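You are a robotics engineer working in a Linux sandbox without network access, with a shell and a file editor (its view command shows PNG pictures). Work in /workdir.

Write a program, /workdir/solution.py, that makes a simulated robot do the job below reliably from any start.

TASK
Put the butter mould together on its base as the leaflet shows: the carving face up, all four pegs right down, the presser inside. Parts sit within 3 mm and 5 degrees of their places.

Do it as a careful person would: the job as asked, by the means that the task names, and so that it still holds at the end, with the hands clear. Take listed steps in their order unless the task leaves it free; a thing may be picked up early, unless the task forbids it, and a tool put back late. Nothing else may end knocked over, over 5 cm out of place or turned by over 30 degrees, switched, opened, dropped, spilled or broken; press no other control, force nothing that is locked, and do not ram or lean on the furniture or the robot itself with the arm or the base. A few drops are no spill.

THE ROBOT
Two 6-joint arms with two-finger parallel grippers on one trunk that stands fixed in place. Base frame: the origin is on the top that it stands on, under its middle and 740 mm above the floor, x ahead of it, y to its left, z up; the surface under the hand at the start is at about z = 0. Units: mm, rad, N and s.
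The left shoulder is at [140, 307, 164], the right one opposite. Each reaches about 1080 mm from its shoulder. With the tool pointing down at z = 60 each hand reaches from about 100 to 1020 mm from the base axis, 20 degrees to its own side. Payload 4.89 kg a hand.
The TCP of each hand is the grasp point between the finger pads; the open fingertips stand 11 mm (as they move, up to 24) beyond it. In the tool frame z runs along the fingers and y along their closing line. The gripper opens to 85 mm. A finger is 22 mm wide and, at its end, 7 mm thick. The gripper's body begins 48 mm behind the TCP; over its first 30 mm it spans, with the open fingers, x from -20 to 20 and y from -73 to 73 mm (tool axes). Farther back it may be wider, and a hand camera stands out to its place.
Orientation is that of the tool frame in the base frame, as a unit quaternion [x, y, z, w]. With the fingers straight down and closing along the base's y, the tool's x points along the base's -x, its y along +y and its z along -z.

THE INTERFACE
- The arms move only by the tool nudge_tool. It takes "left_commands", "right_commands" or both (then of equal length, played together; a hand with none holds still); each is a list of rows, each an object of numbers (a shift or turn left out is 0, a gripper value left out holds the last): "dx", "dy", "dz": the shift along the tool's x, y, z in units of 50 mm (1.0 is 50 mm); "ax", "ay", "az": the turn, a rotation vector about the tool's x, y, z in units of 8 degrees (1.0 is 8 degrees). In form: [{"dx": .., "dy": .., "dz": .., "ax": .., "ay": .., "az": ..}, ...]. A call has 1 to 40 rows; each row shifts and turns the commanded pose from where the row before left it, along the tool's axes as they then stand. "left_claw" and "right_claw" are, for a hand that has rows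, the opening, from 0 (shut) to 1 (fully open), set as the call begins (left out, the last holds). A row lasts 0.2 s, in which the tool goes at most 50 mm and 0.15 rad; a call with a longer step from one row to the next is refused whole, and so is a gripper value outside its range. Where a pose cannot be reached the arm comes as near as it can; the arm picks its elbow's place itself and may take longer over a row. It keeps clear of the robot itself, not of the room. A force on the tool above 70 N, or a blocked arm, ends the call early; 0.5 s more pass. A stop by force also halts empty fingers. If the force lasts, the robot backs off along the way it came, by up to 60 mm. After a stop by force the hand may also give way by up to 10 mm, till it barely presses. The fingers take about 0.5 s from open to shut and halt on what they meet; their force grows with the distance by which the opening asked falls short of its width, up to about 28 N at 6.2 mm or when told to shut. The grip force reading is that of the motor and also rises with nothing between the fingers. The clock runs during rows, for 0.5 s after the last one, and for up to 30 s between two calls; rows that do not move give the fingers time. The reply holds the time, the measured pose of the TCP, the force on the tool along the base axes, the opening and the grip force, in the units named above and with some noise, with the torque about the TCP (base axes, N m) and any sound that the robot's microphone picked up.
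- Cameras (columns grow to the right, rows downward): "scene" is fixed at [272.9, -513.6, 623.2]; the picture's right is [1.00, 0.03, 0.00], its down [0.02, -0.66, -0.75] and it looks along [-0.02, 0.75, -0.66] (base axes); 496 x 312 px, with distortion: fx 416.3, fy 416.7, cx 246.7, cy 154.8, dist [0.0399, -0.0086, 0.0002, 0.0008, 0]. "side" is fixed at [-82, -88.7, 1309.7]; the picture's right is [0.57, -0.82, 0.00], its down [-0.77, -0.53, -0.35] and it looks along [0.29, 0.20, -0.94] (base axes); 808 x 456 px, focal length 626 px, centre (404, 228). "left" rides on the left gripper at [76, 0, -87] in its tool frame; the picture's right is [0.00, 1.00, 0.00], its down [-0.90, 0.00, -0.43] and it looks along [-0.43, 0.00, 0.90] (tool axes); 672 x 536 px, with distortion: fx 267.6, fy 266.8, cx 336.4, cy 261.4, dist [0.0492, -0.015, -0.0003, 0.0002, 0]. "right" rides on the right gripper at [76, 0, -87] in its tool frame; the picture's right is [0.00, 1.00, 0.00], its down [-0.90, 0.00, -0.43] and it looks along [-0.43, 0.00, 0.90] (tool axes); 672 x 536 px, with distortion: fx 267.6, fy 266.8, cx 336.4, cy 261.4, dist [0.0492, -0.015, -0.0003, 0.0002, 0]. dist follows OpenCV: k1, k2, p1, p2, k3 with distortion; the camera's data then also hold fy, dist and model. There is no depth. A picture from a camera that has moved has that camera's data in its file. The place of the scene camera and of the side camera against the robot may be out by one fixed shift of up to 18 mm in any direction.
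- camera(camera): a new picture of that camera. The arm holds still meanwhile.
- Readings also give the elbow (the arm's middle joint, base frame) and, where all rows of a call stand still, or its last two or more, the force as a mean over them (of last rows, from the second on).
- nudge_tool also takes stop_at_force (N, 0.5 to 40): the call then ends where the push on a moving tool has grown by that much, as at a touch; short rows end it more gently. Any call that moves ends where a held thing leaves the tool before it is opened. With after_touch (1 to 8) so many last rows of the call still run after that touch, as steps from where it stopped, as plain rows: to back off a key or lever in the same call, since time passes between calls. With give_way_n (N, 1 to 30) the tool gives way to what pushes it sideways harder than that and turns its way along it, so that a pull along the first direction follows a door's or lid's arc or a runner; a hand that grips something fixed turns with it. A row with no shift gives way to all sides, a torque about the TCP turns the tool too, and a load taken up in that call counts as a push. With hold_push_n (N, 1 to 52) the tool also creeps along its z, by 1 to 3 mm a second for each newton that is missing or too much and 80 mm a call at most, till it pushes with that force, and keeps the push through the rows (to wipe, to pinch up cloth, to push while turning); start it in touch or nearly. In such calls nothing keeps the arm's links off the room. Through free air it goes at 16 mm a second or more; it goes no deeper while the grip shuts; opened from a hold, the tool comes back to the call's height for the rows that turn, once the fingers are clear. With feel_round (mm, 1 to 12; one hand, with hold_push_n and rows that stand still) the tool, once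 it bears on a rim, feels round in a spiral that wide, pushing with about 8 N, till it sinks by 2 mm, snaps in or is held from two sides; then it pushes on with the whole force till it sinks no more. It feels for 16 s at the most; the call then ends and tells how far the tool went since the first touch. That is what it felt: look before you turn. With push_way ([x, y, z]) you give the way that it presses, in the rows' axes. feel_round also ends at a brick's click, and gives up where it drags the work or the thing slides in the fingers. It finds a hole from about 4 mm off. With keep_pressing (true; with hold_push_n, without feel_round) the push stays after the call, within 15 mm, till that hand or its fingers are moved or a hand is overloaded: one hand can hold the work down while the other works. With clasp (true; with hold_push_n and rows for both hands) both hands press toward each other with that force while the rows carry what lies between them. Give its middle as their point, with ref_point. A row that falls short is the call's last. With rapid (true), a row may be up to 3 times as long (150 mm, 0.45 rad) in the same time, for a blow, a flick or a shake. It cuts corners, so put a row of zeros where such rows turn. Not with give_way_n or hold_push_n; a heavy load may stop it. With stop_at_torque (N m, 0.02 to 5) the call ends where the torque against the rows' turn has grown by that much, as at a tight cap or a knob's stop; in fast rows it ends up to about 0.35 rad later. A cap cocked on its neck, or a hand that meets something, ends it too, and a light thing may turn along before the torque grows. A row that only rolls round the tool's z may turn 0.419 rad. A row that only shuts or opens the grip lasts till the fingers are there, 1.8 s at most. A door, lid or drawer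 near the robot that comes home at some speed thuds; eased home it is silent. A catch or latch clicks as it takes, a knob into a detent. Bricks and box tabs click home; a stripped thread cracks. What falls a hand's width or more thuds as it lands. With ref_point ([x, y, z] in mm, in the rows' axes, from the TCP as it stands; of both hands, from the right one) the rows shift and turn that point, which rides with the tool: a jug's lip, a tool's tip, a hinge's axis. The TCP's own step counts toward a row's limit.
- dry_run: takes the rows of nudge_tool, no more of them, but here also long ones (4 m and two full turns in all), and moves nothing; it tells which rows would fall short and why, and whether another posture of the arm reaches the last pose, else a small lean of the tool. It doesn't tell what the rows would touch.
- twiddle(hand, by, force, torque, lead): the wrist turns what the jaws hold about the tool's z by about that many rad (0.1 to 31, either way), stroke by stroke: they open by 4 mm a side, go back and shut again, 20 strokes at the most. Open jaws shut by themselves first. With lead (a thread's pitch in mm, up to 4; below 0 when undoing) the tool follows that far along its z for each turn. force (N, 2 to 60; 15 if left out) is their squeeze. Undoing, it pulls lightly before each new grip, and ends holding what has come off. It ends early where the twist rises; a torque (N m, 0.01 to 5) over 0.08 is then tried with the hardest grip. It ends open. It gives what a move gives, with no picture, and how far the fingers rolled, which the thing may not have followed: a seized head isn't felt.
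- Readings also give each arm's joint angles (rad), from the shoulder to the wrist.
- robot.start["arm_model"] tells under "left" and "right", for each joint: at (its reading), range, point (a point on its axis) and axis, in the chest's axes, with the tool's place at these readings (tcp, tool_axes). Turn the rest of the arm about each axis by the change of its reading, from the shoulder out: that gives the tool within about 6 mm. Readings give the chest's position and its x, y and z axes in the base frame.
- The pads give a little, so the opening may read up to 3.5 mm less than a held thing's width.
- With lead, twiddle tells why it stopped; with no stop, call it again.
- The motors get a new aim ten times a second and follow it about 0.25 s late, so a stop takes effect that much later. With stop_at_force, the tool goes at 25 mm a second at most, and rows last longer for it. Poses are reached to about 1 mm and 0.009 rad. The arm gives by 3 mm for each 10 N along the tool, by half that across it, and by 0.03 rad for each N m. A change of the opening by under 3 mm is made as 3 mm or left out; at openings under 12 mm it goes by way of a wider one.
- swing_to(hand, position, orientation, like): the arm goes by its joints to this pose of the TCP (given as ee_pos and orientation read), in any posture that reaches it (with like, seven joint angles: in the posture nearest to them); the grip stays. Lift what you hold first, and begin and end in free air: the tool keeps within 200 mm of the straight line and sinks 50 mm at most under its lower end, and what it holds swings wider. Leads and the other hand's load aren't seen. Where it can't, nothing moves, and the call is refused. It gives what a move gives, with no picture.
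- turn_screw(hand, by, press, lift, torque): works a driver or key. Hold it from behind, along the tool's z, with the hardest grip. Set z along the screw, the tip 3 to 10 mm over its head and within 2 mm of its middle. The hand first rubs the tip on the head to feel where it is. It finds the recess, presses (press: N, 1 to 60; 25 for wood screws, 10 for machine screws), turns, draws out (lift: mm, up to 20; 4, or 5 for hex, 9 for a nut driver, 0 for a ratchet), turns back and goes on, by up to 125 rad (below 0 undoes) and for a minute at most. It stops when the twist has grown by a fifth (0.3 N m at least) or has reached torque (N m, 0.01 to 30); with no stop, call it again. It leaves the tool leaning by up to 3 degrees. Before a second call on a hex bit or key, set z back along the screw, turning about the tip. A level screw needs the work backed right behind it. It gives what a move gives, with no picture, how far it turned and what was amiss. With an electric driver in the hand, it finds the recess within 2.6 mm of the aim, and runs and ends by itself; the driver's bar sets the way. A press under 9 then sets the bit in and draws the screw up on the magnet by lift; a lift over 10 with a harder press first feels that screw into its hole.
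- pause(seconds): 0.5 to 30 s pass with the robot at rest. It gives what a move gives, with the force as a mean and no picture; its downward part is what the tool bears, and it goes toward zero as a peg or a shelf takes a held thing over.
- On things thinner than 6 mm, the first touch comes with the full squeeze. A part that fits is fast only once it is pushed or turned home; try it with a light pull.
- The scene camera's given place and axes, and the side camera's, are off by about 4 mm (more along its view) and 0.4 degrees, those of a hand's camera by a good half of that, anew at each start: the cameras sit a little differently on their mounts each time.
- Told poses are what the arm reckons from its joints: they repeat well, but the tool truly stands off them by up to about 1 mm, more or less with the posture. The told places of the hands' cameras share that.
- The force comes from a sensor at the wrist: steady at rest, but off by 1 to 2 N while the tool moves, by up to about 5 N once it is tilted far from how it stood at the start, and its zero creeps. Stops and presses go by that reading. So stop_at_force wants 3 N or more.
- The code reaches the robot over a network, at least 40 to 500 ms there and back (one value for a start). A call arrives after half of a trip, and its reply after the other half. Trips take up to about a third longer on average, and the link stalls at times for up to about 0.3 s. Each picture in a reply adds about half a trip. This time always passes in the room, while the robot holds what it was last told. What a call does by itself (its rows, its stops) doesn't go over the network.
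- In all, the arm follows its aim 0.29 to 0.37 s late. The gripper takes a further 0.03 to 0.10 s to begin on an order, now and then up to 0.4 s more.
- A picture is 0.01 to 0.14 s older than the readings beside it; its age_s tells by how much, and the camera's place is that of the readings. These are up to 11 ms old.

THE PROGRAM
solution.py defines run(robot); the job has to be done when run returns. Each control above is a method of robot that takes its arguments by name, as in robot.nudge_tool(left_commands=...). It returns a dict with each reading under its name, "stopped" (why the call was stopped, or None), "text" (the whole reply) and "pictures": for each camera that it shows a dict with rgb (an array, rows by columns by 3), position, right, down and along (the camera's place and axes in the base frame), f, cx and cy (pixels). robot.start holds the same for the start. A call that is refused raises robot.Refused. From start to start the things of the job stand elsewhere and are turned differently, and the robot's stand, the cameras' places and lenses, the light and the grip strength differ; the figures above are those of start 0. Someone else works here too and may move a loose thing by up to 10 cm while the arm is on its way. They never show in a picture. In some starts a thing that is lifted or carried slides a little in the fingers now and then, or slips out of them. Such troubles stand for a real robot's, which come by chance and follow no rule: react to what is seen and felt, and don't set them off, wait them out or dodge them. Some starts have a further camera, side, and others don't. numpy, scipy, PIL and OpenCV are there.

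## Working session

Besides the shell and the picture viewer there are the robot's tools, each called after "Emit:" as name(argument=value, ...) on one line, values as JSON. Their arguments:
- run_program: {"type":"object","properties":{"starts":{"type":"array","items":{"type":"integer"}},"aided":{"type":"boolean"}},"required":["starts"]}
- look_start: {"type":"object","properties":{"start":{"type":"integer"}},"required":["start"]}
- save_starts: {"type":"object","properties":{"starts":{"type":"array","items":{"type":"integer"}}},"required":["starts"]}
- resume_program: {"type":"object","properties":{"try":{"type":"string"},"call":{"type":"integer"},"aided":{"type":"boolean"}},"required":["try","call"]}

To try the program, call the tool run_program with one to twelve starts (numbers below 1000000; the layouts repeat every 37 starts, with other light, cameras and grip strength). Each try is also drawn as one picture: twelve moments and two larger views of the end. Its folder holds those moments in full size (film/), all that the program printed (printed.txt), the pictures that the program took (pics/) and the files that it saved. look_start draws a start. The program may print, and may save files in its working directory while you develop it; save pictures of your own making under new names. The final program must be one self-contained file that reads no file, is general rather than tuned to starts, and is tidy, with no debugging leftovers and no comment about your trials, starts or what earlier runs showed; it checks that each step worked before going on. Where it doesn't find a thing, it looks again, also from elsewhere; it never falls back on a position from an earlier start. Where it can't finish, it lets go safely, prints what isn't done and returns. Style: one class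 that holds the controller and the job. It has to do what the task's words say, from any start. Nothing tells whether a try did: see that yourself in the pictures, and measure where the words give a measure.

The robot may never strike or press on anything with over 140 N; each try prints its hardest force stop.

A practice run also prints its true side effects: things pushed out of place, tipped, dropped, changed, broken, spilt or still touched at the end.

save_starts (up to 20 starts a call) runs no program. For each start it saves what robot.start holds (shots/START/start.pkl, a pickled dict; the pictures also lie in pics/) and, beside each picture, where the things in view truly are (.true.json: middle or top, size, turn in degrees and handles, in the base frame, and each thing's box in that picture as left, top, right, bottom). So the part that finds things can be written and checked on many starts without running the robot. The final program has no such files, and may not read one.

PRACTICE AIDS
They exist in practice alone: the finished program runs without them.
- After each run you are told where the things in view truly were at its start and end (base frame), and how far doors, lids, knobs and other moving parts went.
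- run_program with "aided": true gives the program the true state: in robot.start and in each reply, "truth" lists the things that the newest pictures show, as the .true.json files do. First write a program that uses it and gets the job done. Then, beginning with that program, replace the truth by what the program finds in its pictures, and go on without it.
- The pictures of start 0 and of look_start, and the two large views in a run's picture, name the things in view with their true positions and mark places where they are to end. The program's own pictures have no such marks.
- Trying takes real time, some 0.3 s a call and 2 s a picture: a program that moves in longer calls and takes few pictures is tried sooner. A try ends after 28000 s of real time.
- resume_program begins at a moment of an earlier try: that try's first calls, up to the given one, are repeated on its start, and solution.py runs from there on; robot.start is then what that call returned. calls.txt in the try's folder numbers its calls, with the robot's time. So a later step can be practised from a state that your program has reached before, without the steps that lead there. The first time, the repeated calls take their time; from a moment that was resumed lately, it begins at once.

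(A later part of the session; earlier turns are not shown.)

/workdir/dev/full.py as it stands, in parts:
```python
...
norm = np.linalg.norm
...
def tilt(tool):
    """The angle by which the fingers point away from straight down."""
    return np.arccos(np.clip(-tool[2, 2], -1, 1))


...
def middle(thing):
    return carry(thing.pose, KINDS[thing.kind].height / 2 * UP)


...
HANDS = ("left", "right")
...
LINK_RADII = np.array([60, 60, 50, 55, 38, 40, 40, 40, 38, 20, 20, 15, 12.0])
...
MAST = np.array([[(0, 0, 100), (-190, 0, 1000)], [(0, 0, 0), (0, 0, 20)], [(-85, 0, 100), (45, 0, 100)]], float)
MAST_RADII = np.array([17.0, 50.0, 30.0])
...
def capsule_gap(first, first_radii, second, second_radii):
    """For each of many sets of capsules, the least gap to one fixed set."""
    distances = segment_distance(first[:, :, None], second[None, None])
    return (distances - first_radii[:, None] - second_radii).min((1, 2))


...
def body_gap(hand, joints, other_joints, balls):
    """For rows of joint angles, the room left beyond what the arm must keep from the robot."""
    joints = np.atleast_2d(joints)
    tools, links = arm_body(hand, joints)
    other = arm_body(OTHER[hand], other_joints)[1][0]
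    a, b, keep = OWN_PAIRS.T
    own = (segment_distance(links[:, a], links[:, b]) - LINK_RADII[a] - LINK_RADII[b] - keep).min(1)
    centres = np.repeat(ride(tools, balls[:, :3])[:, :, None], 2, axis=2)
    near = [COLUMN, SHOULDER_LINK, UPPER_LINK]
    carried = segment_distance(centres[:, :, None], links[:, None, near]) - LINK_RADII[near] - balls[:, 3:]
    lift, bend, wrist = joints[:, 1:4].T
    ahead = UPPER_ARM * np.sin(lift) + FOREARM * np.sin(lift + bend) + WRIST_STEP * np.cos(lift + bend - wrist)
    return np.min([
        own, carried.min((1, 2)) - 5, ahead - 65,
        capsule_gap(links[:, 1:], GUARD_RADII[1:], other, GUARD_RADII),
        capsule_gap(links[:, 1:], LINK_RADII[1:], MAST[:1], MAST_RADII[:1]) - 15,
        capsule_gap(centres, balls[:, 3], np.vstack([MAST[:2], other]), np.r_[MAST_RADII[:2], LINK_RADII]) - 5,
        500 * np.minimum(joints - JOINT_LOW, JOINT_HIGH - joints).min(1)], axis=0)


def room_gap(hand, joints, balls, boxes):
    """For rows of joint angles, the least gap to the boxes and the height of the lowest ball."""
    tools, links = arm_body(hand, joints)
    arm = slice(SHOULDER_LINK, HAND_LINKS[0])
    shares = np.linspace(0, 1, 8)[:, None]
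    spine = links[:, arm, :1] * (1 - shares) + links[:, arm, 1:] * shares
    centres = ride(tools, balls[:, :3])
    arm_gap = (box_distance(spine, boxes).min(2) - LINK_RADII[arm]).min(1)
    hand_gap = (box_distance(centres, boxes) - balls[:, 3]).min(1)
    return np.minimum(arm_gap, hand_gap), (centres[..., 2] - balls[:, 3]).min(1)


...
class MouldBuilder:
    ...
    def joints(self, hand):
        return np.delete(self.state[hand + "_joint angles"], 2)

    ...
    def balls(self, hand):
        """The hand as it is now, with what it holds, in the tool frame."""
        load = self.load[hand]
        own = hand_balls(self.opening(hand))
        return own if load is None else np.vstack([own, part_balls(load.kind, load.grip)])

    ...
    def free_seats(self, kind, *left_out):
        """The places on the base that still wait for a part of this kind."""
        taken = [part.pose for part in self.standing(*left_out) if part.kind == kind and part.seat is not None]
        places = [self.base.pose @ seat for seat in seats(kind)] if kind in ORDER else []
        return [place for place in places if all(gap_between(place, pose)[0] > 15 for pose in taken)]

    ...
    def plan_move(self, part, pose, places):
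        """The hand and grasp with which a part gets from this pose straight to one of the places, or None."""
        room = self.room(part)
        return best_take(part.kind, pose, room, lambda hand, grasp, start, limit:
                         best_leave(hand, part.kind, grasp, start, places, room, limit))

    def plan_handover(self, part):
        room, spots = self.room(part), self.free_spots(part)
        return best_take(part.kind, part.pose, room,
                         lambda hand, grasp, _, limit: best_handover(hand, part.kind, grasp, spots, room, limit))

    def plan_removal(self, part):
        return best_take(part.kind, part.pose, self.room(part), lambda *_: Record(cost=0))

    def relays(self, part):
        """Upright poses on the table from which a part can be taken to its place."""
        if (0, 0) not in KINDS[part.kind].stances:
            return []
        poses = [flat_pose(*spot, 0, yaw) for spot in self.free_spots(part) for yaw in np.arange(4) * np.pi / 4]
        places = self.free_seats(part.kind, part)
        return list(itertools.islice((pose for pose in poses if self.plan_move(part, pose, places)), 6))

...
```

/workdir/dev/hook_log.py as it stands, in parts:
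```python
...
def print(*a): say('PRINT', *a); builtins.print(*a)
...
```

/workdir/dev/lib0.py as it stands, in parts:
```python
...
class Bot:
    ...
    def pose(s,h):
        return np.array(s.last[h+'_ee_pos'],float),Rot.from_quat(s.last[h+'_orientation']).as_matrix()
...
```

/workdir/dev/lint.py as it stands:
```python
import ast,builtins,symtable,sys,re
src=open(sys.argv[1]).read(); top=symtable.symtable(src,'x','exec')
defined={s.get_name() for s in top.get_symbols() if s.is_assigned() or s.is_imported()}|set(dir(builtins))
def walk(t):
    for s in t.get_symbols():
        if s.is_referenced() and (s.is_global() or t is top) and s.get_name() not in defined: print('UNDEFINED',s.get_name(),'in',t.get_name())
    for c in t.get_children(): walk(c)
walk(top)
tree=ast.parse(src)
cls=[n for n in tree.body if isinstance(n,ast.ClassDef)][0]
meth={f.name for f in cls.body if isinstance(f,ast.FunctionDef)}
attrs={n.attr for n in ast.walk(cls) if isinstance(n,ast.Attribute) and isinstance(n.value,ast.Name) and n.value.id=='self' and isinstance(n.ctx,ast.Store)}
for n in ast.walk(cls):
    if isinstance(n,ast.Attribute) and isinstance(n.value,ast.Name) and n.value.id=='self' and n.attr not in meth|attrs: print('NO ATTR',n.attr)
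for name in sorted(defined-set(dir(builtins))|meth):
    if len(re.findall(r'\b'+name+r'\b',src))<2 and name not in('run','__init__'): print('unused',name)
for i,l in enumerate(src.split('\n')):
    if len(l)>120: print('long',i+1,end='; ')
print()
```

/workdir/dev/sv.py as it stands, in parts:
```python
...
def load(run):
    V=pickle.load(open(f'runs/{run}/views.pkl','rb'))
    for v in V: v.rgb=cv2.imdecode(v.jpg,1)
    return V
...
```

```bash
cd /workdir && cat src/a_geometry.py src/b_parts.py; cat dev/t56.py; cat dev/taps.sh; cat dev/hook_log.py; cat build.sh
```

```text
"""Puts the butter mould together on its base: plate, end boards, side boards, pegs, presser.

Lengths are in mm and angles in rad. Poses are 4 x 4 matrices in the robot's base frame unless
said otherwise. A part's own frame has x along its length, z up and its origin under its middle.
"""
import functools
import itertools
from types import SimpleNamespace as Record

import cv2
import numpy as np
from scipy.ndimage import distance_transform_edt, gaussian_filter1d
from scipy.sparse.csgraph import dijkstra
from scipy.spatial.transform import Rotation

inv = np.linalg.inv
norm = np.linalg.norm
UP = np.array([0.0, 0.0, 1.0])
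SIGNS = (1, -1)


# ---------------------------------------------------------------------------------------------
# Poses

def make_pose(position=(0, 0, 0), turn=(0, 0, 0)):
    """The pose with this position and this rotation vector."""
    pose = np.eye(4)
    pose[:3, :3] = Rotation.from_rotvec(turn).as_matrix()
    pose[:3, 3] = position
    return pose


def flat_pose(x, y, z=0.0, yaw=0.0):
    return make_pose((x, y, z), (0, 0, yaw))


def tool_down(x, y, z, yaw=0.0, pitch=0.0):
    """A tool pose with the fingers down; the hand's camera looks a little toward yaw."""
    return flat_pose(x, y, z, yaw) @ make_pose(turn=(0, np.pi + pitch, 0))


def raised(pose, height):
    return flat_pose(0, 0, height) @ pose


def backed(tool, distance):
    return tool @ flat_pose(0, 0, -distance)


def tilt(tool):
    """The angle by which the fingers point away from straight down."""
    return np.arccos(np.clip(-tool[2, 2], -1, 1))


def carry(pose, points):
    """Points given in the frame of the pose, in the frame around it."""
    return points @ pose[:3, :3].T + pose[:3, 3]


def turn_of(pose):
    return Rotation.from_matrix(pose[:3, :3]).as_rotvec()


def gap_between(a, b):
    """The distance and the angle between two poses."""
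    return norm(a[:3, 3] - b[:3, 3]), norm(turn_of(inv(a) @ b))


def blend(a, b, share):
    """The pose that lies this share of the way from a to b."""
    pose = a @ make_pose(turn=share * turn_of(inv(a) @ b))
    pose[:3, 3] = a[:3, 3] + share * (b[:3, 3] - a[:3, 3])
    return pose


def straight(a, b, step):
    """Poses on the straight way from a to b, at most a step apart, without a itself."""
    length, angle = gap_between(a, b)
    count = max(1, int(np.ceil(max(length, 350 * angle) / step)))
    return [blend(a, b, (i + 1) / count) for i in range(count)]


def unit(vectors):
    return (vectors + 1e-12) / norm(vectors + 1e-12, axis=-1, keepdims=True)


def grid(*axes):
    return np.array(list(itertools.product(*axes)), float)


# ---------------------------------------------------------------------------------------------
# The things on the table: solid boxes for clearance and hiding, edges for measuring

def box(x, y, z):
    """A box given by three ranges; a single number stands for plus and minus that."""
    low, high = np.array([(-r, r) if np.isscalar(r) else r for r in (x, y, z)], float).T
    return make_pose((low + high) / 2), (high - low) / 2


def line(a, b, spacing=3.0):
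    """Rows of point and direction along a straight edge."""
    a, b = np.array(a, float), np.array(b, float)
    length = norm(b - a)
    count = max(2, int(length / spacing))
    shares = np.linspace(2, length - 2, count) / length
    return np.c_[a + shares[:, None] * (b - a), np.tile((b - a) / length, (count, 1))]


def rim(half_x, half_y, z, spacing=3.0):
    corners = [(half_x, half_y, z), (-half_x, half_y, z), (-half_x, -half_y, z), (half_x, -half_y, z)]
    return np.vstack([line(corners[i - 1], corners[i], spacing) for i in range(4)])


def circle(x, y, z, radius, count=20):
    angles = np.arange(count) * 2 * np.pi / count
    cos, sin, zero = np.cos(angles), np.sin(angles), np.zeros(count)
    return np.c_[x + radius * cos, y + radius * sin, z + zero, -sin, cos, zero]


def flank(radius, low, high):
    """Rows of radius, height and the normal's slope along the side of a turned shape."""
    return grid([radius], np.arange(low, high, 2.0), [0])


def rounding(radius, height, size, sign):
    """The same for a rounded upper (+1) or lower (-1) corner of a turned shape."""
    slopes = np.radians(np.arange(2, 60, 2.0)) * sign
    return np.c_[radius - size * (1 - np.cos(slopes)), height + size * (np.sin(slopes) - sign), slopes]


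def post(radius, low, high):
    """Two crossed boxes that nearly fill a cylinder."""
    pose, half = box(0.7 * radius, 0.7 * radius, (low, high))
    return [(pose, half), (pose @ flat_pose(0, 0, 0, np.pi / 4), half)]


def petal_edges():
    sides = np.vstack([line((8.5, y, 14), (16.5, y, 14)) for y in (2.25, -2.25)])
    turns = [flat_pose(0, 0, 0, angle) for angle in np.arange(12) * np.pi / 6]
    return np.vstack([np.c_[carry(turn, sides[:, :3]), carry(turn, sides[:, 3:])] for turn in turns])


def slab_edges(half_x, half_y, low, high, spacing=3.0):
    posts = [line((x, y, low), (x, y, high)) for x, y in grid((half_x, -half_x), (half_y, -half_y))]
    return np.vstack([rim(half_x, half_y, low, spacing), rim(half_x, half_y, high, spacing), *posts])


def board_edges(half_profile):
    profile = half_profile + [(-x, z) for x, z in reversed(half_profile)]
    edges = []
    for (x0, z0), (x1, z1) in zip(profile, profile[1:] + profile[:1]):
        edges += [line((x0, y, z0), (x1, y, z1)) for y in (8, -8)] + [line((x0, -8, z0), (x0, 8, z0), 2)]
    return np.vstack(edges)


def frame_boxes(inner_x, inner_y, height):
    """The base's material round a recess."""
    return ([box(x, 70, (0, height)) for x in ((inner_x, 100), (-100, -inner_x))]
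            + [box(100, y, (0, height)) for y in ((inner_y, 70), (-70, -inner_y))])


def pinch(width, closing, height, slides=(0,), depths=(6, 3, 0, -3)):
    """Two opposite faces to take a part by: their distance, the turns that lay the fingers' closing
    line across them, the places on them, and how far beyond such a place the fingertips may stand."""
    return Record(width=width, closing=closing, height=height, slides=slides, depths=depths)


ACROSS = [flat_pose(0, 0, 0, yaw) for yaw in (0, np.pi)]
ALONG = [flat_pose(0, 0, 0, sign * np.pi / 2) for sign in SIGNS]
AROUND = [flat_pose(0, 0, 0, yaw) for yaw in np.arange(12) * np.pi / 6]
UPRIGHT = [make_pose(turn=(sign * np.pi / 2, 0, 0)) for sign in SIGNS]

POCKET_Z, SEAT_Z, BOARD_HEIGHT, PEG_SHAFT = 18.0, 22.0, 55.0, 65.0
HOLE_RADIUS = 4.6
HOLES = grid((63, -63), (38, -38))
BLOCK_HOLES = [flat_pose(x, 0, 8) for x in (-75, -25, 25, 75)]
LEAFLET_LEAN = make_pose(turn=(-np.radians(28), 0, 0))

# foot: half of the underside's size; stances: the turns about x and y, in degrees, in which it can rest;
# slack: how far above its seat a seated part may be measured
KINDS = {
    "base": Record(
        height=26, stances=[(0, 0)],
        boxes=[box(100, 70, (0, POCKET_Z)), *frame_boxes(71.8, 46.8, 26), *frame_boxes(55.2, 30.2, SEAT_Z)],
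        edges=np.vstack([slab_edges(100, 70, 0, 26, 4), rim(71.8, 46.8, 26), rim(55.2, 30.2, SEAT_Z),
                         *(circle(x, y, SEAT_Z, HOLE_RADIUS) for x, y in HOLES)])),
    "plate": Record(
        height=14, foot=(54.5, 29.5), stances=[(0, 0), (180, 0), (90, 0)], slack=1.8,
        pinches=[pinch(59, ACROSS, 11.5, (0, 15, -15, 30, -30)), pinch(14, UPRIGHT, 7, (35, -35), [6])],
        boxes=[box(54.3, 29.3, (0.4, 13.6))],
        edges=np.vstack([slab_edges(54.3, 29.3, 0.4, 13.6), petal_edges()])),
    "end board": Record(
        height=BOARD_HEIGHT, foot=(46, 8), stances=[(0, 0), (90, 0), (180, 0)], slack=2.2,
        pinches=[pinch(16, ACROSS, 38, (0, 15, -15), [6]), pinch(59, ALONG, 42),
                 pinch(55, UPRIGHT, 27.5, (0, 20, -20)), pinch(16, ACROSS, 17, (0, 30, -30), [6])],
        boxes=[box(46, 8, (0, 27.3)), box(29.5, 8, (0, BOARD_HEIGHT))],
        edges=np.vstack([board_edges([(46, 0), (46, 27.3), (29.5, 27.3), (29.5, BOARD_HEIGHT)]),
                         *(circle(x, 0, 27.3, HOLE_RADIUS) for x in (38, -38))])),
    "side board": Record(
        height=BOARD_HEIGHT, foot=(54.5, 8), stances=[(0, 0), (90, 0), (180, 0)], slack=2.2,
        pinches=[pinch(16, ACROSS, 38, (0, 10, -10, 25, -25, 40, -40), [6]),
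                 pinch(55, UPRIGHT, 27.5, (0, 20, -20, 35, -35)), pinch(16, ACROSS, 17, (0, 35, -35), [6])],
        boxes=[box(54.5, 8, (0, BOARD_HEIGHT)), box(71, 8, (27.7, BOARD_HEIGHT))],
        edges=np.vstack([board_edges([(54.5, 0), (54.5, 27.7), (71, 27.7), (71, BOARD_HEIGHT)]),
                         *(circle(x, 0, BOARD_HEIGHT, HOLE_RADIUS) for x in (63, -63))])),
    "peg": Record(
        height=81, foot=(0, 0), stances=[(87, 0)], slack=4.5,
        pinches=[pinch(15, AROUND, 74, depths=(6, 3)), pinch(8, AROUND, 28, depths=(6, 3))],
        boxes=post(4, 0, PEG_SHAFT) + post(7.5, PEG_SHAFT, 80),
        edges=circle(0, 0, 0.3, 3.8, 36),
        turned=np.vstack([flank(4, 2, PEG_SHAFT), flank(7.5, PEG_SHAFT + 1, 77),
                          rounding(7.5, PEG_SHAFT, 0.5, -1), rounding(7.5, 81, 3.3, 1)])),
    "presser": Record(
        height=84, foot=(54, 29), stances=[(0, 0), (101, 0), (0, 120)], slack=3.0,
        pinches=[pinch(32, AROUND, 66, depths=[6]), pinch(18, AROUND, 32, depths=[6]),
                 pinch(12, UPRIGHT, 6, (35, -35), [6])],
        boxes=[box(53.8, 28.8, (0.4, 11.6))] + post(9, 12, 60) + post(16, 60, 82),
        edges=slab_edges(53.8, 28.8, 0.4, 11.6),
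        turned=np.vstack([flank(9, 24, 56), flank(16, 64, 78), rounding(16, 84, 6, 1)])),
    "peg block": Record(
        height=36, stances=[(0, 0)], boxes=[box(100, 25, (0, 36))], edges=slab_edges(100, 25, 0, 36, 4)),
    "carving": Record(height=14, boxes=[], edges=petal_edges()),
    "leaflet": Record(
        boxes=[(LEAFLET_LEAN @ make_pose((0, 25, 149)), np.array([210, 25, 149.0])),
               box(210, (50, 195), (0, 100)), box(210, (135, 195), (0, 265))]),
    "open fingers": Record(
        boxes=[],
        edges=np.vstack([edge for y in (42.5, -42.5) for edge in (
            line((-10.5, y, 4), (-10.5, y, -10), 2), line((9, y, 10.4), (-9, y, 10.4), 2),
            line((11, y, 7.35), (11, 1.19 * y, 7.35), 1))])),
}


def solid_of(things):
    """The boxes of these things in the base frame."""
    return [(thing.pose @ pose, half) for thing in things for pose, half in KINDS[thing.kind].boxes]


def box_distance(points, boxes):
    """How far each point is outside the nearest box (negative inside)."""
    to_box = inv(np.array([pose for pose, _ in boxes]))
    halves = np.array([half for _, half in boxes])
    x, y, z = (np.abs(points @ to_box[:, i, :3].T + to_box[:, i, 3]) - halves[:, i] for i in range(3))
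    outside = np.sqrt(np.maximum(x, 0) ** 2 + np.maximum(y, 0) ** 2 + np.maximum(z, 0) ** 2)
    return (outside + np.minimum(np.maximum(np.maximum(x, y), z), 0)).min(-1)


def part_balls(kind, pose):
    """Rows of centre and radius that outline a part at this pose."""
    shape = KINDS[kind]
    balls = [(*point, 0) for point in shape.edges[::5, :3]]
    balls += [(0, 0, height, radius) for radius, height, slope in getattr(shape, "turned", [])[::3] if not slope]
    return placed(pose, np.array(balls))


def placed(pose, balls):
    return np.c_[carry(pose, balls[:, :3]), balls[:, 3]]


def bottom(balls):
    return (balls[:, 2] - balls[:, 3]).min()


def middle(thing):
    return carry(thing.pose, KINDS[thing.kind].height / 2 * UP)


def resting(kind, turn):
    """The pose of a thing that is turned so and touches the table, its middle over the origin."""
    pose = make_pose(turn=turn) @ flat_pose(0, 0, -KINDS[kind].height / 2)
    return raised(pose, -bottom(part_balls(kind, pose)))


def upended(kind):
    """The turn that swaps a thing's top and bottom."""
    return make_pose(KINDS[kind].height * UP, (np.pi, 0, 0))


def upright_peg(thing):
    return thing.kind == "peg" and thing.pose[2, 2] > 0.99


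def alike(kind):
    """The turns of a thing that leave it looking the same."""
    return AROUND if kind == "peg" else ACROSS


def seats(kind):
    """Where the leaflet puts parts of this kind, in the frame of the mould's base."""
    return {
        "plate": [flat_pose(0, 0, POCKET_Z)],
        "end board": [flat_pose(63 * sign, 0, SEAT_Z, np.pi / 2) for sign in SIGNS],
        "side board": [flat_pose(0, 38 * sign, SEAT_Z) for sign in SIGNS],
        "peg": [flat_pose(x, y, SEAT_Z + BOARD_HEIGHT - PEG_SHAFT) for x, y in HOLES],
        "presser": [flat_pose(0, 0, POCKET_Z + KINDS["plate"].height)],
    }[kind]


def misfit(kind, seat, pose):
    """How far a part's ends are beside their places, how high its highest corner is, and its lean."""
    offset, foot = inv(seat) @ pose, KINDS[kind].foot
    return (norm(offset[:2, 3]) + foot[0] * abs(offset[1, 0]), offset[2, 3] + np.abs(offset[2, :2]) @ foot,
            np.arccos(min(offset[2, 2], 1)))
import sys; sys.path[:0]=['.','dev']
from full import *
import pickle, collections
np.set_printoptions(suppress=True,precision=1,linewidth=200)
S=pickle.load(open('runs/039_start112/stocks.pkl','rb')); V=pickle.load(open('runs/039_start112/views.pkl','rb'))
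s=S[-1]; m=MouldBuilder.__new__(MouldBuilder); m.things=s.things; m.leaflet=s.leaflet; m.load={h:None for h in HANDS}; m.wall=800
m.joints=lambda h: V[-1].joints[h]
part=[t for t in s.things if t.kind=='end board' and t.seat is None][0]; print(middle(part), part.pose)
room=m.room(part); c=collections.Counter()
for g in grasps(part.kind):
    T=part.pose@g.tool
    if tilt(T)>np.radians(75): continue
    balls = placed(T, hand_balls(g.width + FINGER_ROOM))
    d=(box_distance(balls[:, :3], room.boxes) - balls[:, 3]).min()
    if d<0.5: c['boxes']+=1; continue
    for h in HANDS:
        J=np.array([solve_arm(h,t) for t in reach_path(T)+lift_path(part.kind,part.pose,g)[1:]])
        b=np.vstack([hand_balls(g.width + FINGER_ROOM), hand_balls(g.width)[:3]])
        gap=room_gap(h,J,b,room.boxes)[0]; b=np.vstack([b, part_balls(part.kind, inv(g.tool))])
        body=max((body_gap(h,J,p,b) for p in room.leeway[OTHER[h]].parks),key=lambda x:x.min())
        if not np.isnan(J).any() and gap.min()>-10 and body.min()>-25: print(h,g.width,g.cost,'tilt %.0f'%np.degrees(tilt(T)),'gap',gap[:5],gap.min(),'body',body)
print(c)
#!/bin/bash
for d in runs/$1*; do echo -n "${d#runs/}:"; grep -E "^TAKE|SIGHT|^PRINT|^SURVEY|^ROUND|^SET_DOWN|^HAND_OVER|^LAY|^PUT" $d/log.txt | awk '{if($1=="TAKE"){printf " | %s",substr($3,1,3)} else if($1=="PUT")n=0; else if($1=="SIGHT"){n++; if(n>2){for(i=1;i<NF;i++)if($i=="h")printf " %s",$(i+1)}} else if($1=="PRINT"){$1="";printf " [%s]",$0} else printf " %s",$1}'; echo; done

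import pickle, traceback, time, builtins
np.set_printoptions(suppress=True, linewidth=200, precision=2)
LOG = open('log.txt', 'w')
def say(*a): builtins.print(*a, file=LOG, flush=True)
def print(*a): say('PRINT', *a); builtins.print(*a)
def six(T): return np.r_[T[:3, 3], np.degrees(turn_of(T))]
class Spy:
    def __init__(s, r): s.r = r; s.start = r.start; s.Refused = r.Refused; s.n = 0; s.truth = r.start.get('truth')
    def __getattr__(s, name):
        f = getattr(s.r, name)
        def g(**k):
            o = f(**k); s.n += 1
            if o.get('truth'): s.truth = o['truth']
            if name not in ('camera', 'dry_run'):
                h = 'left' if 'left_commands' in k or k.get('hand') == 'left' else 'right'
                opts = {a[:7]: (round(b, 2) if isinstance(b, float) else b) for a, b in k.items() if 'commands' not in a}
                say(f"  #{s.n} t{o['t']:.1f} {h[0]} rows{len(k.get(h + '_commands', []))} {opts or ''} pos", np.array(o[h + '_ee_pos']), 'F', np.array(o[h + '_ft_force']), 'w %.1f g %.0f' % (o[h + '_width'], o[h + '_grasp_force']), (o['stopped'] or '')[8:70])
                t = o['text']
                extra = [l for l in t.split('\n') if not l.startswith(('t:', 'left_', 'right_', 'chest', 'truth', 'left joints', 'right joints', 'stopped in', 'stops so far'))]
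                if any(x.strip() for x in extra): say('      TEXT', ' | '.join(extra)[:300])
            return o
        return g
VIEWS = []; QUIET = []
_fit = fit_thing
def lite(t): return Record(kind=t.kind, pose=t.pose, agreement=getattr(t, 'agreement', 0))
def fit_thing(views, kind, pose, others, **o):
    f = _fit(views, kind, pose, others, **o)
    if len(views) < 2 and not QUIET and o.get('reaches') is not COARSE and not ('pivot' in o and o['reaches'] is FINE):
        say(f'    fit v{views[-1].n} {kind} a{f.agreement:.2f} n{f.count} at', f.pose[:3, 3], 'step', six(inv(pose) @ f.pose))
        VIEWS[views[-1].n].fits.append((Record(kind=kind, pose=pose), f, [lite(t) for t in others], {k: v for k, v in o.items() if k != 'mounts'}))
    return f
_better = better_fit
def better_fit(fit, rivals):
    b = _better(fit, rivals)
    if b is not fit: say(f'    RIVAL {b.kind} a{fit.agreement:.2f}->{b.agreement:.2f} n{b.count}', six(inv(fit.pose) @ b.pose))
    return b
class Dev(MouldBuilder):
    def look(s, hand):
        v = super().look(hand); v.n = len(VIEWS)
        w = Record(**{k: x for k, x in vars(v).items() if k not in ('image', 'free', 'wood', 'rgb')})
        w.jpg = cv2.imencode('.png', v.rgb)[1]; w.fits = []; w.truth = s.robot.truth; w.call = s.robot.n
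        w.load = s.load[hand] and Record(kind=s.load[hand].kind, grip=s.load[hand].grip)
        VIEWS.append(w); say(f'  #{s.robot.n} look v{v.n}'); return v
    def sight(s, hand, seat, *a):
        t, h = super().sight(hand, seat, *a); say('    SIGHT', s.load[hand].kind, 'h %.1f' % h, six(inv(t) @ s.load[hand].pose)); return t, h
    def refit(s, views, thing, **o):
        f = super().refit(views, thing, **o)
        if len(views) > 1: say(f'    refit {thing.kind} a{f.agreement:.2f} n{f.count} at', middle(f), 'step', six(inv(thing.pose) @ f.pose))
        return f
    def search(s, views, wood, kind, place):
        f = super().search(views, wood, kind, place); say(f'    SEARCH {kind} a{f.agreement:.2f} m{f.merit:.2f} at', middle(f), 'up', f.pose[:3, 2]); return f
    def take_stock(s, views, place=None):
        say('STOCK views', [v.n for v in views]); t0 = time.time()
        STOCKS.append(Record(views=[v.n for v in views], things=[Record(kind=t.kind, pose=t.pose, seat=t.seat) for t in s.things], leaflet=s.leaflet, held=[i for i, t in enumerate(s.things) if any(t is u for u in s.load.values())], mount=dict(s.mount), calibrated=s.calibrated, focus=place))
        r = super().take_stock(views, place); say('   took %.0f s' % (time.time() - t0), 'missing', [t.kind for t in s.things if t.pose is None], 'undone', s.undone(), 'wall', s.wall); return r
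    def trace_slip(s, view, fit):
        b = super().trace_slip(view, fit); say(f'    TRACE {fit.kind} a{fit.agreement:.2f}->{b.agreement:.2f} n{b.count}', six(inv(fit.pose) @ b.pose)); return b
    def register(s, views): QUIET.append(1); super().register(views); QUIET.pop()
    last_focus = None
    def look_round(s, place): s.last_focus = place; say('ROUND', place); return super().look_round(place)
    def note_seat(s, part):
        super().note_seat(part)
        for pl in s.free_seats(part.kind, part):
            m = misfit(part.kind, pl, part.pose)
            if m[0] < 20: say('    SEAT', part.kind, np.array(m) * [1, 1, 57.3], part.seat is not None)
STOCKS = []
def wrap(name):
    f = getattr(MouldBuilder, name)
    def g(s, *a, **k):
        say(name.upper(), *[x if isinstance(x, str) else x.kind if hasattr(x, 'kind') else f'w{x.width} c{x.cost} tilt{np.degrees(tilt(x.tool)):.0f}' for x in a if isinstance(x, (str, Record))])
        return f(s, *a, **k)
    setattr(Dev, name, g)
for n in ('take', 'put', 'survey', 'fetch', 'park', 'travel', 'set_down', 'hand_over', 'lay_down', 'review', 'relays'): wrap(n)
def dump():
    pickle.dump(VIEWS, open('views.pkl', 'wb')); pickle.dump(STOCKS, open('stocks.pkl', 'wb'))
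MOST_TROUBLES = 6
def run(robot):
    m = Dev(Spy(robot))
    try: m.build(); m.finish()
    except Exception:
        say(traceback.format_exc()); print(traceback.format_exc()[-120:])
    dump()
#!/bin/bash
# usage: build.sh [hook]
cd /workdir
cat src/[a-e]_*.py > dev/core.py
cat src/[a-z]_*.py > dev/full.py
if [ -n "$1" ]; then cat dev/full.py dev/hook_$1.py > solution.py; else cp dev/full.py solution.py; fi
python -c "import ast;ast.parse(open('solution.py').read())"
python dev/lint.py dev/full.py
```

```bash
cd /workdir && grep -n "MAST" src/*.py && python - <<'E'
import sys; sys.path[:0]=['dev']; from ed import *
f='src/c_arms.py'
sub(f,"""        capsule_gap(centres, balls[:, 3], np.vstack([MAST[:2], other]), np.r_[MAST_RADII[:2], LINK_RADII]) - 5,""",
"""        capsule_gap(centres, balls[:, 3], np.vstack([MAST[:1], other]), np.r_[MAST_RADII[:1], LINK_RADII]) - 5,""")
sub(f,'''    """For rows of joint angles, the least gap to the boxes and the height of the lowest ball."""''',
'''    """For rows of joint angles, the least gap to the boxes and the mast's foot, and the height of the lowest ball."""''')
sub(f,"""    return np.minimum(arm_gap, hand_gap), (centres[..., 2] - balls[:, 3]).min(1)""",
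"""    foot_gap = (norm(centres - np.clip(centres, *MAST[1]), axis=2) - MAST_RADII[1] - balls[:, 3]).min(1)
    return np.min([arm_gap, hand_gap, foot_gap], axis=0), (centres[..., 2] - balls[:, 3]).min(1)""")
E
./build.sh log && cat > dev/t57.py <<'E'
import sys; sys.path[:0]=['.','dev']
from full import *
import pickle
np.set_printoptions(suppress=True,precision=1,linewidth=200)
S=pickle.load(open('runs/039_start112/stocks.pkl','rb')); V=pickle.load(open('runs/039_start112/views.pkl','rb'))
s=S[-1]; m=MouldBuilder.__new__(MouldBuilder); m.things=s.things; m.leaflet=s.leaflet; m.load={h:None for h in HANDS}; m.wall=800
m.base=m.things[0]
m.joints=lambda h: V[-1].joints[h]
part=[t for t in s.things if t.kind=='end board' and t.seat is None][0]; print(middle(part))
for name,f in (('move',lambda:m.plan_move(part,part.pose,m.free_seats(part.kind))),('relay',lambda:m.plan_move(part,part.pose,m.relays(part))),('hand',lambda:m.plan_handover(part)),('rem',lambda:m.plan_removal(part))):
    p=f(); print(name, p and (p.hand,p.grasp.width,np.degrees(tilt(part.pose@p.grasp.tool))))
E
time python dev/t57.py; sed -n 1,400p runs/039_start113/log.txt | grep -n "PRINT" 
```

```text
src/c_arms.py:21:MAST = np.array([[(0, 0, 100), (-190, 0, 1000)], [(0, 0, 0), (0, 0, 20)], [(-85, 0, 100), (45, 0, 100)]], float)
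src/c_arms.py:22:MAST_RADII = np.array([17.0, 50.0, 30.0])
src/c_arms.py:137:        capsule_gap(links[:, 1:], LINK_RADII[1:], MAST[:1], MAST_RADII[:1]) - 15,
src/c_arms.py:138:        capsule_gap(centres, balls[:, 3], np.vstack([MAST[:2], other]), np.r_[MAST_RADII[:2], LINK_RADII]) - 5,
src/d_vision.py:32:    bodies = [(MAST, MAST_RADII + 5)]

[41.6 64.   8.8]
move ('right', 59, np.float64(44.86268690803211))
relay ('right', 59, np.float64(44.86268690803211))
hand ('right', 59, np.float64(14.862761578336599))
rem ('right', 59, np.float64(14.862761578336599))
80:PRINT the plate slipped out of the right hand
real	0m3.578s
user	0m3.746s
sys	0m0.028s
```

```bash
cd /workdir && grep -n "PRINT" runs/039_start113/log.txt runs/039_start115/log.txt runs/039_start109/log.txt; grep -n -B22 -A3 "peg isn't seen" runs/039_start113/log.txt | cut -c1-210
```

```text
runs/039_start113/log.txt:80:PRINT the plate slipped out of the right hand
runs/039_start113/log.txt:507:PRINT the peg isn't seen to sit right
runs/039_start113/log.txt:606:PRINT the peg isn't seen to sit right
runs/039_start113/log.txt:777:PRINT the presser slipped out of the left hand
runs/039_start113/log.txt:792:PRINT the right arm was stopped on its way
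runs/039_start113/log.txt:1014:PRINT The mould is put together.
runs/039_start115/log.txt:64:PRINT the left arm finds no way
runs/039_start115/log.txt:119:PRINT the plate isn't where it was
runs/039_start115/log.txt:398:PRINT the end board slipped out of the left hand
runs/039_start115/log.txt:473:PRINT the end board has turned in the fingers
runs/039_start115/log.txt:564:PRINT the end board isn't seen to sit right
runs/039_start115/log.txt:1159:PRINT The mould is put together.
runs/039_start109/log.txt:92:PRINT the plate has turned in the fingers
runs/039_start109/log.txt:220:PRINT the end board slipped out of the right hand
runs/039_start109/log.txt:889:PRINT The mould is put together.
485-  #203 t493.5 l rows5 {'stop_at': 5.0} pos [115.  -52.4 170.9] F [ 0.5 -0.8 -0.6] w 14.8 g 28 
486-  #204 t496.7 l rows11 {'stop_at': 5.0} pos [115.5 -53.  145.7] F [-0.7  0.  -0.3] w 14.8 g 28 
487-  #205 t500.0 l rows12 {'stop_at': 5.0} pos [115.4 -52.8 118. ] F [-0.2 -0.7 -0.4] w 14.8 g 28 
488-  #206 t502.6 l rows8 {'stop_at': 5.0} pos [115.2 -52.2 103.7] F [-0.5  0.2  1. ] w 14.8 g 27 in row 8 (left hand): the force on the tool changed by as much
489-  #207 look v60
490-    fit v60 peg a0.67 n31 at [115.89 -52.07  11.75] step [-0.08 -0.01 -0.09  0.    0.02 -0.  ]
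491-    fit v60 base a0.78 n136 at [163.72   2.21  -0.15] step [ 0.2   0.04  0.16  0.01 -0.05  0.17]
492-    fit v60 base a0.79 n141 at [163.7    2.22  -0.16] step [ 0.01  0.02 -0.   -0.   -0.03  0.02]
493-    fit v60 presser a0.91 n88 at [  85.84 -247.79   -0.56] step [ 0.16 -1.01 -0.17 -0.04 -0.01  0.05]
494-    fit v60 plate a0.00 n0 at [163.18   2.33  18.07] step [-0.  0.  0. -0.  0.  0.]
495-    fit v60 side board a0.00 n0 at [201.5   -4.63  21.29] step [-0.  0.  0. -0.  0. -0.]
496-    fit v60 side board a0.78 n32 at [128.41   9.72  20.61] step [-0.23 -1.2  -0.01  0.02  0.01  0.65]
497-    fit v60 end board a0.11 n23 at [175.35  65.62  21.42] step [-0.11 -1.2   0.01 -0.01 -0.   -0.77]
498-    fit v60 end board a0.00 n0 at [151.98 -59.59  22.1 ] step [-0.  0.  0.  0. -0.  0.]
499-    SIGHT peg h -0.2 [ 1.56 -0.28 -0.16  0.18 -0.13 -0.31]
500-  #208 t505.1 l rows4 {'left_cl': 0.26} pos [115.2 -52.2 103.7] F [-0.5 -0.1  0.2] w 22.4 g 0 
501-  #209 t507.2 l rows6  pos [115.3 -51.7 139.7] F [-0.5  0.  -0.5] w 22.4 g 0 
502-  #210 look v61
503-    fit v61 base a0.86 n182 at [163.82   2.31  -0.21] step [ 0.12 -0.09 -0.06 -0.01 -0.04 -0.12]
504-    fit v61 peg a0.61 n65 at [115.32 -53.07  11.89] step [ 0.64 -1.23  0.08 -0.69  0.34  0.  ]
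505-    RIVAL peg a0.61->0.71 n64 [-1.59  1.05  7.88  1.05 -1.6  -0.01]
506-    SEAT peg [0.91 7.95 1.31] False
507:PRINT the peg isn't seen to sit right
508-REVIEW
509-  #211 t509.5 l rows3  pos [115.2 -51.9 144.2] F [-0.3 -0.4 -1. ] w 22.4 g 0 
510-ROUND [163.71   2.23  12.85]
--
584-    fit v71 side board a0.89 n143 at [201.43  -5.43  21.99] step [-0.09 -0.25  0.02  0.01 -0.    0.1 ]
585-    fit v71 end board a0.78 n41 at [178.4   64.13  21.87] step [-1.62 -0.01  0.01 -0.   -0.    0.07]
586-    fit v71 side board a0.90 n123 at [127.68   9.41  21.73] step [ 0.02 -0.56 -0.05 -0.06  0.05  0.07]
587-    SIGHT peg h 80.8 [ 0.49  0.94 80.8   0.64 -0.09  0.22]
588-  #236 t566.6 l rows5 {'stop_at': 5.0} pos [139.5  71.7 172.7] F [-0.4  0.  -0.8] w 14.8 g 28 
589-  #237 t569.8 l rows11 {'stop_at': 5.0} pos [139.2  70.7 147.3] F [ 0.6 -0.7  0.1] w 14.8 g 28 
590-  #238 t573.2 l rows12 {'stop_at': 5.0} pos [139.8  71.2 120.2] F [-0.1 -0.2 -0.4] w 14.8 g 28 
591-  #239 t575.8 l rows8 {'stop_at': 5.0} pos [139.5  71.4 105.1] F [-0.5 -0.5 -0.1] w 14.8 g 28 in row 8 (left hand): the force on the tool changed by as much
592-  #240 look v72
593-    fit v72 peg a0.60 n15 at [139.82  70.66  12.37] step [-0.04 -0.07 -0.05 -0.01  0.01  0.  ]
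594-    fit v72 base a0.68 n143 at [164.05   1.9   -0.53] step [ 0.05 -0.47 -0.44 -0.1   0.    0.07]
595-    fit v72 base a0.69 n146 at [164.16   2.11  -0.8 ] step [ 0.22 -0.07 -0.28 -0.07  0.01  0.  ]
596-    fit v72 side board a0.88 n81 at [201.92  -6.35  21.5 ] step [-0.99 -0.48 -0.1   0.02 -0.    0.1 ]
597-    fit v72 end board a0.47 n10 at [176.91  63.81  21.41] step [ 0.14  0.65  0.   -0.   -0.    0.62]
598-    SIGHT peg h 1.1 [ 0.2  -0.91  1.06 -0.16  0.28 -0.31]
599-  #241 t578.5 l rows4 {'left_cl': 0.26} pos [139.5  71.4 105.1] F [-0.5 -0.5 -0.9] w 22.4 g 0 
600-  #242 t580.7 l rows6  pos [138.8  72.  141.3] F [ 0.   0.  -0.6] w 22.4 g 0 
601-  #243 look v73
602-    fit v73 base a0.73 n187 at [163.78   1.95  -0.39] step [-0.01  0.27  0.13 -0.07  0.02 -0.07]
603-    fit v73 peg a0.71 n40 at [139.46  71.37  11.34] step [ 0.56 -0.37 -0.04  0.13  0.26 -0.  ]
604-    RIVAL peg a0.71->0.67 n62 [-0.2   1.25  6.81  1.27 -2.08  0.01]
605-    SEAT peg [0.95 6.78 2.29] False
606:PRINT the peg isn't seen to sit right
607-REVIEW
608-  #244 t582.9 l rows3  pos [138.8  72.1 144.9] F [ 0.1 -1.1 -1.5] w 22.4 g 0 
609-ROUND [163.98   1.91  12.47]
```

```bash
cd /workdir && python dev/sv.py 039_start113 61 73 -z 236,200,436,400,4 && sed -n 777,800p runs/039_start113/log.txt | cut -c1-250; sed -n 55,70p runs/039_start115/log.txt | cut -c1-200; cat src/d_vision.py
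```

```text
PRINT the presser slipped out of the left hand
REVIEW
ROUND [  86.9 -247.7  164.5]
TRAVEL left
  #313 t735.4 l rows16  pos [ 107.  -100.5  210. ] F [ 0.  -0.5 -0.9] w 0.0 g 23 
  #314 look v96
TRAVEL left
TRAVEL right
  #315 t742.9 l rows29  pos [231.6 404.4 696.2] F [ 0.4 -1.1 -1.2] w 0.0 g 23 
  #316 t747.4 r rows18  pos [ -28.4 -156.7  210.1] F [-0.2  0.4  0. ] w 0.0 g 23 
  #317 look v97
TRAVEL right
TRAVEL left
  #318 t756.1 r rows35  pos [ 185.9 -592.4  651.6] F [-0.3  0.4 -0.8] w 0.0 g 22 in row 29 (right hand): the arm was blocked (upper arm on some
      TEXT the right upper arm leant on something, up to 80 N | hardest press of base, trunk or arm so far: 78 N
PRINT the right arm was stopped on its way
REVIEW
SURVEY
  #319 t758.4 l rows4 {'left_cl': 1.0} pos [231.4 404.  696.3] F [ 0.3 -0.1 -1.4] w 85.3 g 0 
      TEXT hardest press of base, trunk or arm so far: 78 N
PARK right
  #320 t761.8 r rows12  pos [ 231.8 -405.6  695.8] F [-0.2  0.1 -0.3] w 0.0 g 23 
      TEXT hardest press of base, trunk or arm so far: 78 N
TRAVEL left
    SEARCH peg a0.94 m1.34 at [ 390.31 -139.03   49.15] up [-0. -0.  1.]
    SEARCH peg a0.88 m1.28 at [396.02 -89.32  49.01] up [-0. -0.  1.]
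    SEARCH peg a0.88 m1.28 at [401.63 -39.49  49.13] up [-0. -0.  1.]
    SEARCH peg a0.86 m1.26 at [407.32  10.17  49.12] up [-0. -0.  1.]
   took 27 s missing [] undone ['plate', 'end board', 'side board', 'peg', 'presser'] wall 595.0
FETCH plate
RELAYS plate
TAKE left plate w59 c13.5 tilt45
TRAVEL left
PRINT the left arm finds no way
REVIEW
ROUND [ 42.01 244.9    7.52]
TRAVEL right
TRAVEL left
TRAVEL right
TRAVEL left

# ---------------------------------------------------------------------------------------------
# Pictures of the hand cameras

CAMERA_MOUNT = np.array([[0, -0.9032, -0.4292, 75.6], [1, 0, 0, 0], [0, -0.4292, 0.9032, -87.1], [0, 0, 0, 1]])


def project(view, points):
    """The pixels of points given in the camera's frame."""
    depth = np.maximum(points[..., 2], 1.0)
    x, y = np.clip(points[..., 0] / depth, -1.7, 1.7), np.clip(points[..., 1] / depth, -1.4, 1.4)
    k1, k2, p1, p2, k3 = view.dist
    square = np.minimum(x * x + y * y, 3.0)
    gain = 1 + square * (k1 + square * (k2 + square * k3))
    return view.centre + view.focal * np.stack([x * gain + 2 * p1 * x * y + p2 * (square + 2 * x * x),
                                                y * gain + 2 * p2 * x * y + p1 * (square + 2 * y * y)], -1)


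def pixels_of(view, points):
    return project(view, carry(inv(view.camera), points))


def sample(image, pixels, smoothing=cv2.INTER_LINEAR):
    """The image's values at a two-dimensional array of pixels; zero outside of it."""
    return cv2.remap(image, pixels.astype(np.float32), None, smoothing)


def unblocked(view, distance=np.inf):
    """An image that is 1 where neither the picture's border nor the robot, up to this distance, is in the way."""
    balls = hand_balls(view.opening)
    groups = [np.c_[carry(view.tool, balls[:, :3]), balls[:, 3] + 1][balls[:, 2] > -90]]
    bodies = [(MAST, MAST_RADII + 5)]
    for hand in HANDS:
        count = FORE_LINK if hand == view.hand else len(LINK_RADII)
        bodies.append((arm_body(hand, view.joints[hand])[1][0, :count], LINK_RADII[:count] + 8))
    for capsules, radii in bodies:
        for (a, b), radius in zip(capsules, radii):
            spine = np.linspace(a, b, int(2 * norm(b - a) / radius) + 2)
            groups.append(np.c_[spine, np.full(len(spine), radius)])
    balls = np.vstack(groups)
    centres = carry(inv(view.camera), balls[:, :3])
    free = np.zeros(view.rgb.shape[:2], np.float32)
    free[3:450, 3:-3] = 1
    angles = np.linspace(0, 2 * np.pi, 16, endpoint=False)[:, None]
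    for centre, radius in zip(centres, balls[:, 3]):
        if centre[2] > radius > norm(centre) - distance:
            across = np.cross(centre, (0, 1, 0))
            other = np.cross(centre, across)
            outline = centre + radius * (np.cos(angles) * across / norm(across) + np.sin(angles) * other / norm(other))
            cv2.fillConvexPoly(free, cv2.convexHull(project(view, outline).round().astype(np.int32)), 0)
    return free


def blank(view, free, points):
    """Clears that part of the image in which a convex thing with these corners stands."""
    hull = cv2.convexHull(pixels_of(view, points).round().astype(np.int32))
    cv2.fillConvexPoly(free, hull, 0)
    cv2.polylines(free, [hull], True, 0, 7)


def masked(view, free):
    return Record(**{**vars(view), "free": free})


def woodiness(view):
    """An image that goes from 0 on the grey top to 1 on wood, whatever the light's colour."""
    red, green, blue = np.log(cv2.GaussianBlur(view.image, (0, 0), 0.8) + 6).transpose(2, 0, 1)
    warmth = red - (green + blue) / 2
    spots = pixels_of(view, grid(np.arange(0, 520, 15), np.arange(-540, 541, 15), [0]))[None]
    on_top = sample(warmth, spots)[sample(view.free, spots) > 0.99]
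    grey = np.percentile(on_top if len(on_top) > 50 else warmth, 30)
    return np.clip((warmth - grey - 0.10) / 0.14, 0, 1)


def prepare(view):
    view.image = view.rgb.astype(np.float32)
    view.free = unblocked(view)
    view.wood = woodiness(view)
    view.contrast = 0.03 * np.median(view.image[:300]) + 1
    return view


def hidden(eye, points, boxes, growth):
    """Which points lie behind or inside one of the boxes, these grown by so much."""
    covered = np.zeros(len(points), bool)
    for pose, half in boxes:
        start = (eye - pose[:3, 3]) @ pose[:3, :3]
        rays = (points - eye) @ pose[:3, :3] + 1e-9
        near, far = (-half - growth - start) / rays, (half + growth - start) / rays
        enter, leave = np.minimum(near, far).max(1), np.maximum(near, far).min(1)
        covered |= (enter < leave) & (enter < 1) & (leave > 0)
    return covered


def outline(turned, eye):
    """Rows of point and direction along the outline that a turned shape shows to the eye."""
    radius, height, slope = turned.T
    cosine = (radius - np.tan(slope) * (eye[2] - height)) / max(norm(eye[:2]), 1e-3)
    shown = np.abs(cosine) < 0.995
    radius, height, slope = np.tile(turned[shown], (2, 1)).T
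    angle = np.arctan2(eye[1], eye[0]) + np.outer(SIGNS, np.arccos(cosine[shown])).ravel()
    points = np.c_[radius * np.cos(angle), radius * np.sin(angle), height]
    along = np.cross(np.c_[np.cos(angle), np.sin(angle), np.tan(slope)], eye - points)
    return np.c_[points, along / norm(along, axis=1, keepdims=True)]


def visible_edges(view, kind, pose, boxes):
    """The edge points in sight of a part at this pose: in the camera's frame, as pixels, and
    their normals in the picture."""
    shape = KINDS[kind]
    seen = inv(view.camera) @ pose
    eye = inv(seen)[:3, 3]
    edges = np.vstack([shape.edges, outline(shape.turned, eye)]) if hasattr(shape, "turned") else shape.edges
    points = carry(seen, edges[:, :3])
    if not len(points):
        return points, points[:, :2], points[:, :2]
    pixels = project(view, points)
    tangents = project(view, carry(seen, edges[:, :3] + 0.1 * edges[:, 3:])) - pixels
    lengths = norm(tangents, axis=1)
    keep = (points[:, 2] > 30) & (lengths * points[:, 2] > 0.025 * view.focal[0])
    keep &= (sample(view.free, pixels[None])[0] > 0.99) | (kind == "open fingers")
    keep[keep] = ~hidden(eye, edges[keep, :3], shape.boxes, -0.2)
    keep[keep] = ~hidden(view.camera[:3, 3], carry(pose, edges[keep, :3]), boxes, 1.0)
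    return points[keep], pixels[keep], (tangents[:, ::-1] * [1, -1])[keep] / lengths[keep, None]


def find_edges(view, pixels, normals, reach):
    """How far along its normal each pixel has an edge of the picture, and a weight from 0 to 1."""
    steps = np.arange(-reach - 2.5, reach + 2.51, 0.33)
    tangents = normals[:, ::-1] * [1, -1]
    profiles = sum(sample(view.image, (pixels + shift * tangents)[:, None] + steps[:, None] * normals[:, None],
                          cv2.INTER_CUBIC) for shift in (-1, 0, 1))
    slope = norm(gaussian_filter1d(profiles, 1.6 + reach / 5, axis=1, order=1), axis=2)
    before, middle, after = slope[:, :-2], slope[:, 1:-1], slope[:, 2:]
    steps = steps[1:-1]
    peaks = middle * (middle > before) * (middle >= after) * (np.abs(steps) <= reach) * np.exp(-(steps / reach) ** 2)
    best = np.arange(len(pixels)), peaks.argmax(1)
    bend = np.minimum(before[best] - 2 * middle[best] + after[best], -1e-6)
    offsets = steps[best[1]] + 0.165 * (before[best] - after[best]) / bend
    weights = np.clip(middle[best] / view.contrast / 3 - 0.25, 0, 1) * (peaks[best] > 0)
    return np.where(weights > 0, offsets, 0), weights


def edge_rows(view, kind, pose, pivot, boxes, reach):
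    """For each edge point in sight: its offset in pixels, its weight, and how the point moves
    with a step of the part about the pivot and with a step of the camera."""
    points, pixels, normals = visible_edges(view, kind, pose, boxes)
    if len(points) < 8:
        return np.zeros((0, 14))
    slope = np.stack([((project(view, points + step) - pixels) * normals).sum(1) * 100 for step in np.eye(3) / 100], 1)
    pivot = inv(view.camera) @ pivot
    return np.c_[(*find_edges(view, pixels, normals, reach),
                  slope @ pivot[:3, :3], np.cross(points - pivot[:3, 3], slope) @ pivot[:3, :3],
                  -slope, -np.cross(points, slope))]


STANDING = np.array([15, 15, 0.7, 0.003, 0.003, 0.15])
SEATED = np.array([2, 2, 2, 0.03, 0.03, 0.03])
STEADY = np.array([1, 1, 1, 6, 6, 6])
LEANING = np.array([15, 15, 10, 0.3, 0.3, 0.3])
MOUNT_SPREAD = np.array([3, 3, 3, 0.006, 0.006, 0.006])
COARSE, FINE, NARROW = (8, 6, 4, 3, 2, 1.5), (4, 2.5, 1.5, 1.2), (2, 1.5, 1.2)


def fit_things(views, things, others, spreads=STANDING, reaches=FINE, pivot=None, mounts=None):
    """Copies of the things, moved so that their edges fit the pictures, each with the count of its edge
    points in sight, and the number (support) and share (agreement) of them that lie on edges. The spreads
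    say how far the things may move about the pivot, else about their own middles. Where mounts are given,
    those of the cameras are fitted too."""
    count = len(things)
    steps = np.zeros((count + len(HANDS), 6))
    if mounts is not None:
        errors = [inv(CAMERA_MOUNT) @ mounts[hand] for hand in HANDS]
        steps[count:] = [np.r_[error[:3, 3], turn_of(error)] for error in errors]
    stiffness = 1 / np.square(np.r_[np.tile(spreads, count), MOUNT_SPREAD, MOUNT_SPREAD])
    pivots = [make_pose(middle(thing)) if pivot is None else pivot for thing in things]
    fitted = [Record(**vars(thing)) for thing in things]
    for reach in reaches:
        sets = []
        for index, thing in enumerate(fitted):
            boxes = solid_of([other for other in (*fitted, *others) if other is not thing])
            centre = thing.pose @ inv(things[index].pose) @ pivots[index]
            sets += [(index, view, edge_rows(view, thing.kind, thing.pose, centre, boxes, reach)) for view in views]
        if mounts is not None:
            sets += [(-1, view, edge_rows(view, "open fingers", view.tool, view.tool, [], 2 * reach))
                     for view in views if view.opening > FULL_OPENING - 1]
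        table = np.vstack([rows for _, _, rows in sets])
        owners = np.concatenate([np.full(len(rows), index) for index, _, rows in sets])
        cameras = np.concatenate([np.full(len(rows), count + HANDS.index(view.hand)) for _, view, rows in sets])
        slopes = np.zeros((len(table), len(steps), 6))
        slopes[owners >= 0, owners[owners >= 0]] = table[owners >= 0, 2:8]
        slopes[np.arange(len(table)), cameras] = table[:, 8:] * (mounts is not None)
        offsets, weights, slopes = table[:, 0], table[:, 1], slopes.reshape(len(table), steps.size)
        change = np.zeros(steps.size)
        for scale in reach * np.array([1.0, 0.6, 0.4, 0.3]):
            trust = weights / (1 + ((offsets - slopes @ change) / scale) ** 2) / max(1.0, reach / 2) ** 2
            change = np.linalg.solve(slopes.T * trust @ slopes + np.diag(stiffness),
                                     slopes.T @ (trust * offsets) - stiffness * steps.ravel())
        steps += change.reshape(-1, 6)
        agrees = (weights > 0.15) & (np.abs(offsets - slopes @ change) < 0.8)
        for index, (thing, step, centre) in enumerate(zip(fitted, steps, pivots)):
            thing.pose = centre @ make_pose(step[:3], step[3:]) @ inv(centre) @ things[index].pose
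            thing.count, thing.support = np.sum(owners == index), agrees[owners == index].sum()
            thing.agreement = thing.support / (thing.count + 5)
        if mounts is not None:
            mounts.update({hand: CAMERA_MOUNT @ make_pose(step[:3], step[3:])
                           for hand, step in zip(HANDS, steps[count:])})
            for view in views:
                view.camera = view.tool @ mounts[view.hand]
    return fitted


def fit_thing(views, kind, pose, others, **options):
    return fit_things(views, [Record(kind=kind, pose=pose)], others, **options)[0]


def evidence(fit):
    return 3 * fit.support - fit.count


def better_fit(fit, rivals):
    """The first fit, unless a rival explains clearly more of the pictures."""
    return max([fit, *rivals], key=lambda other: evidence(other) + (other is fit) * (6 + fit.count / 10))
```

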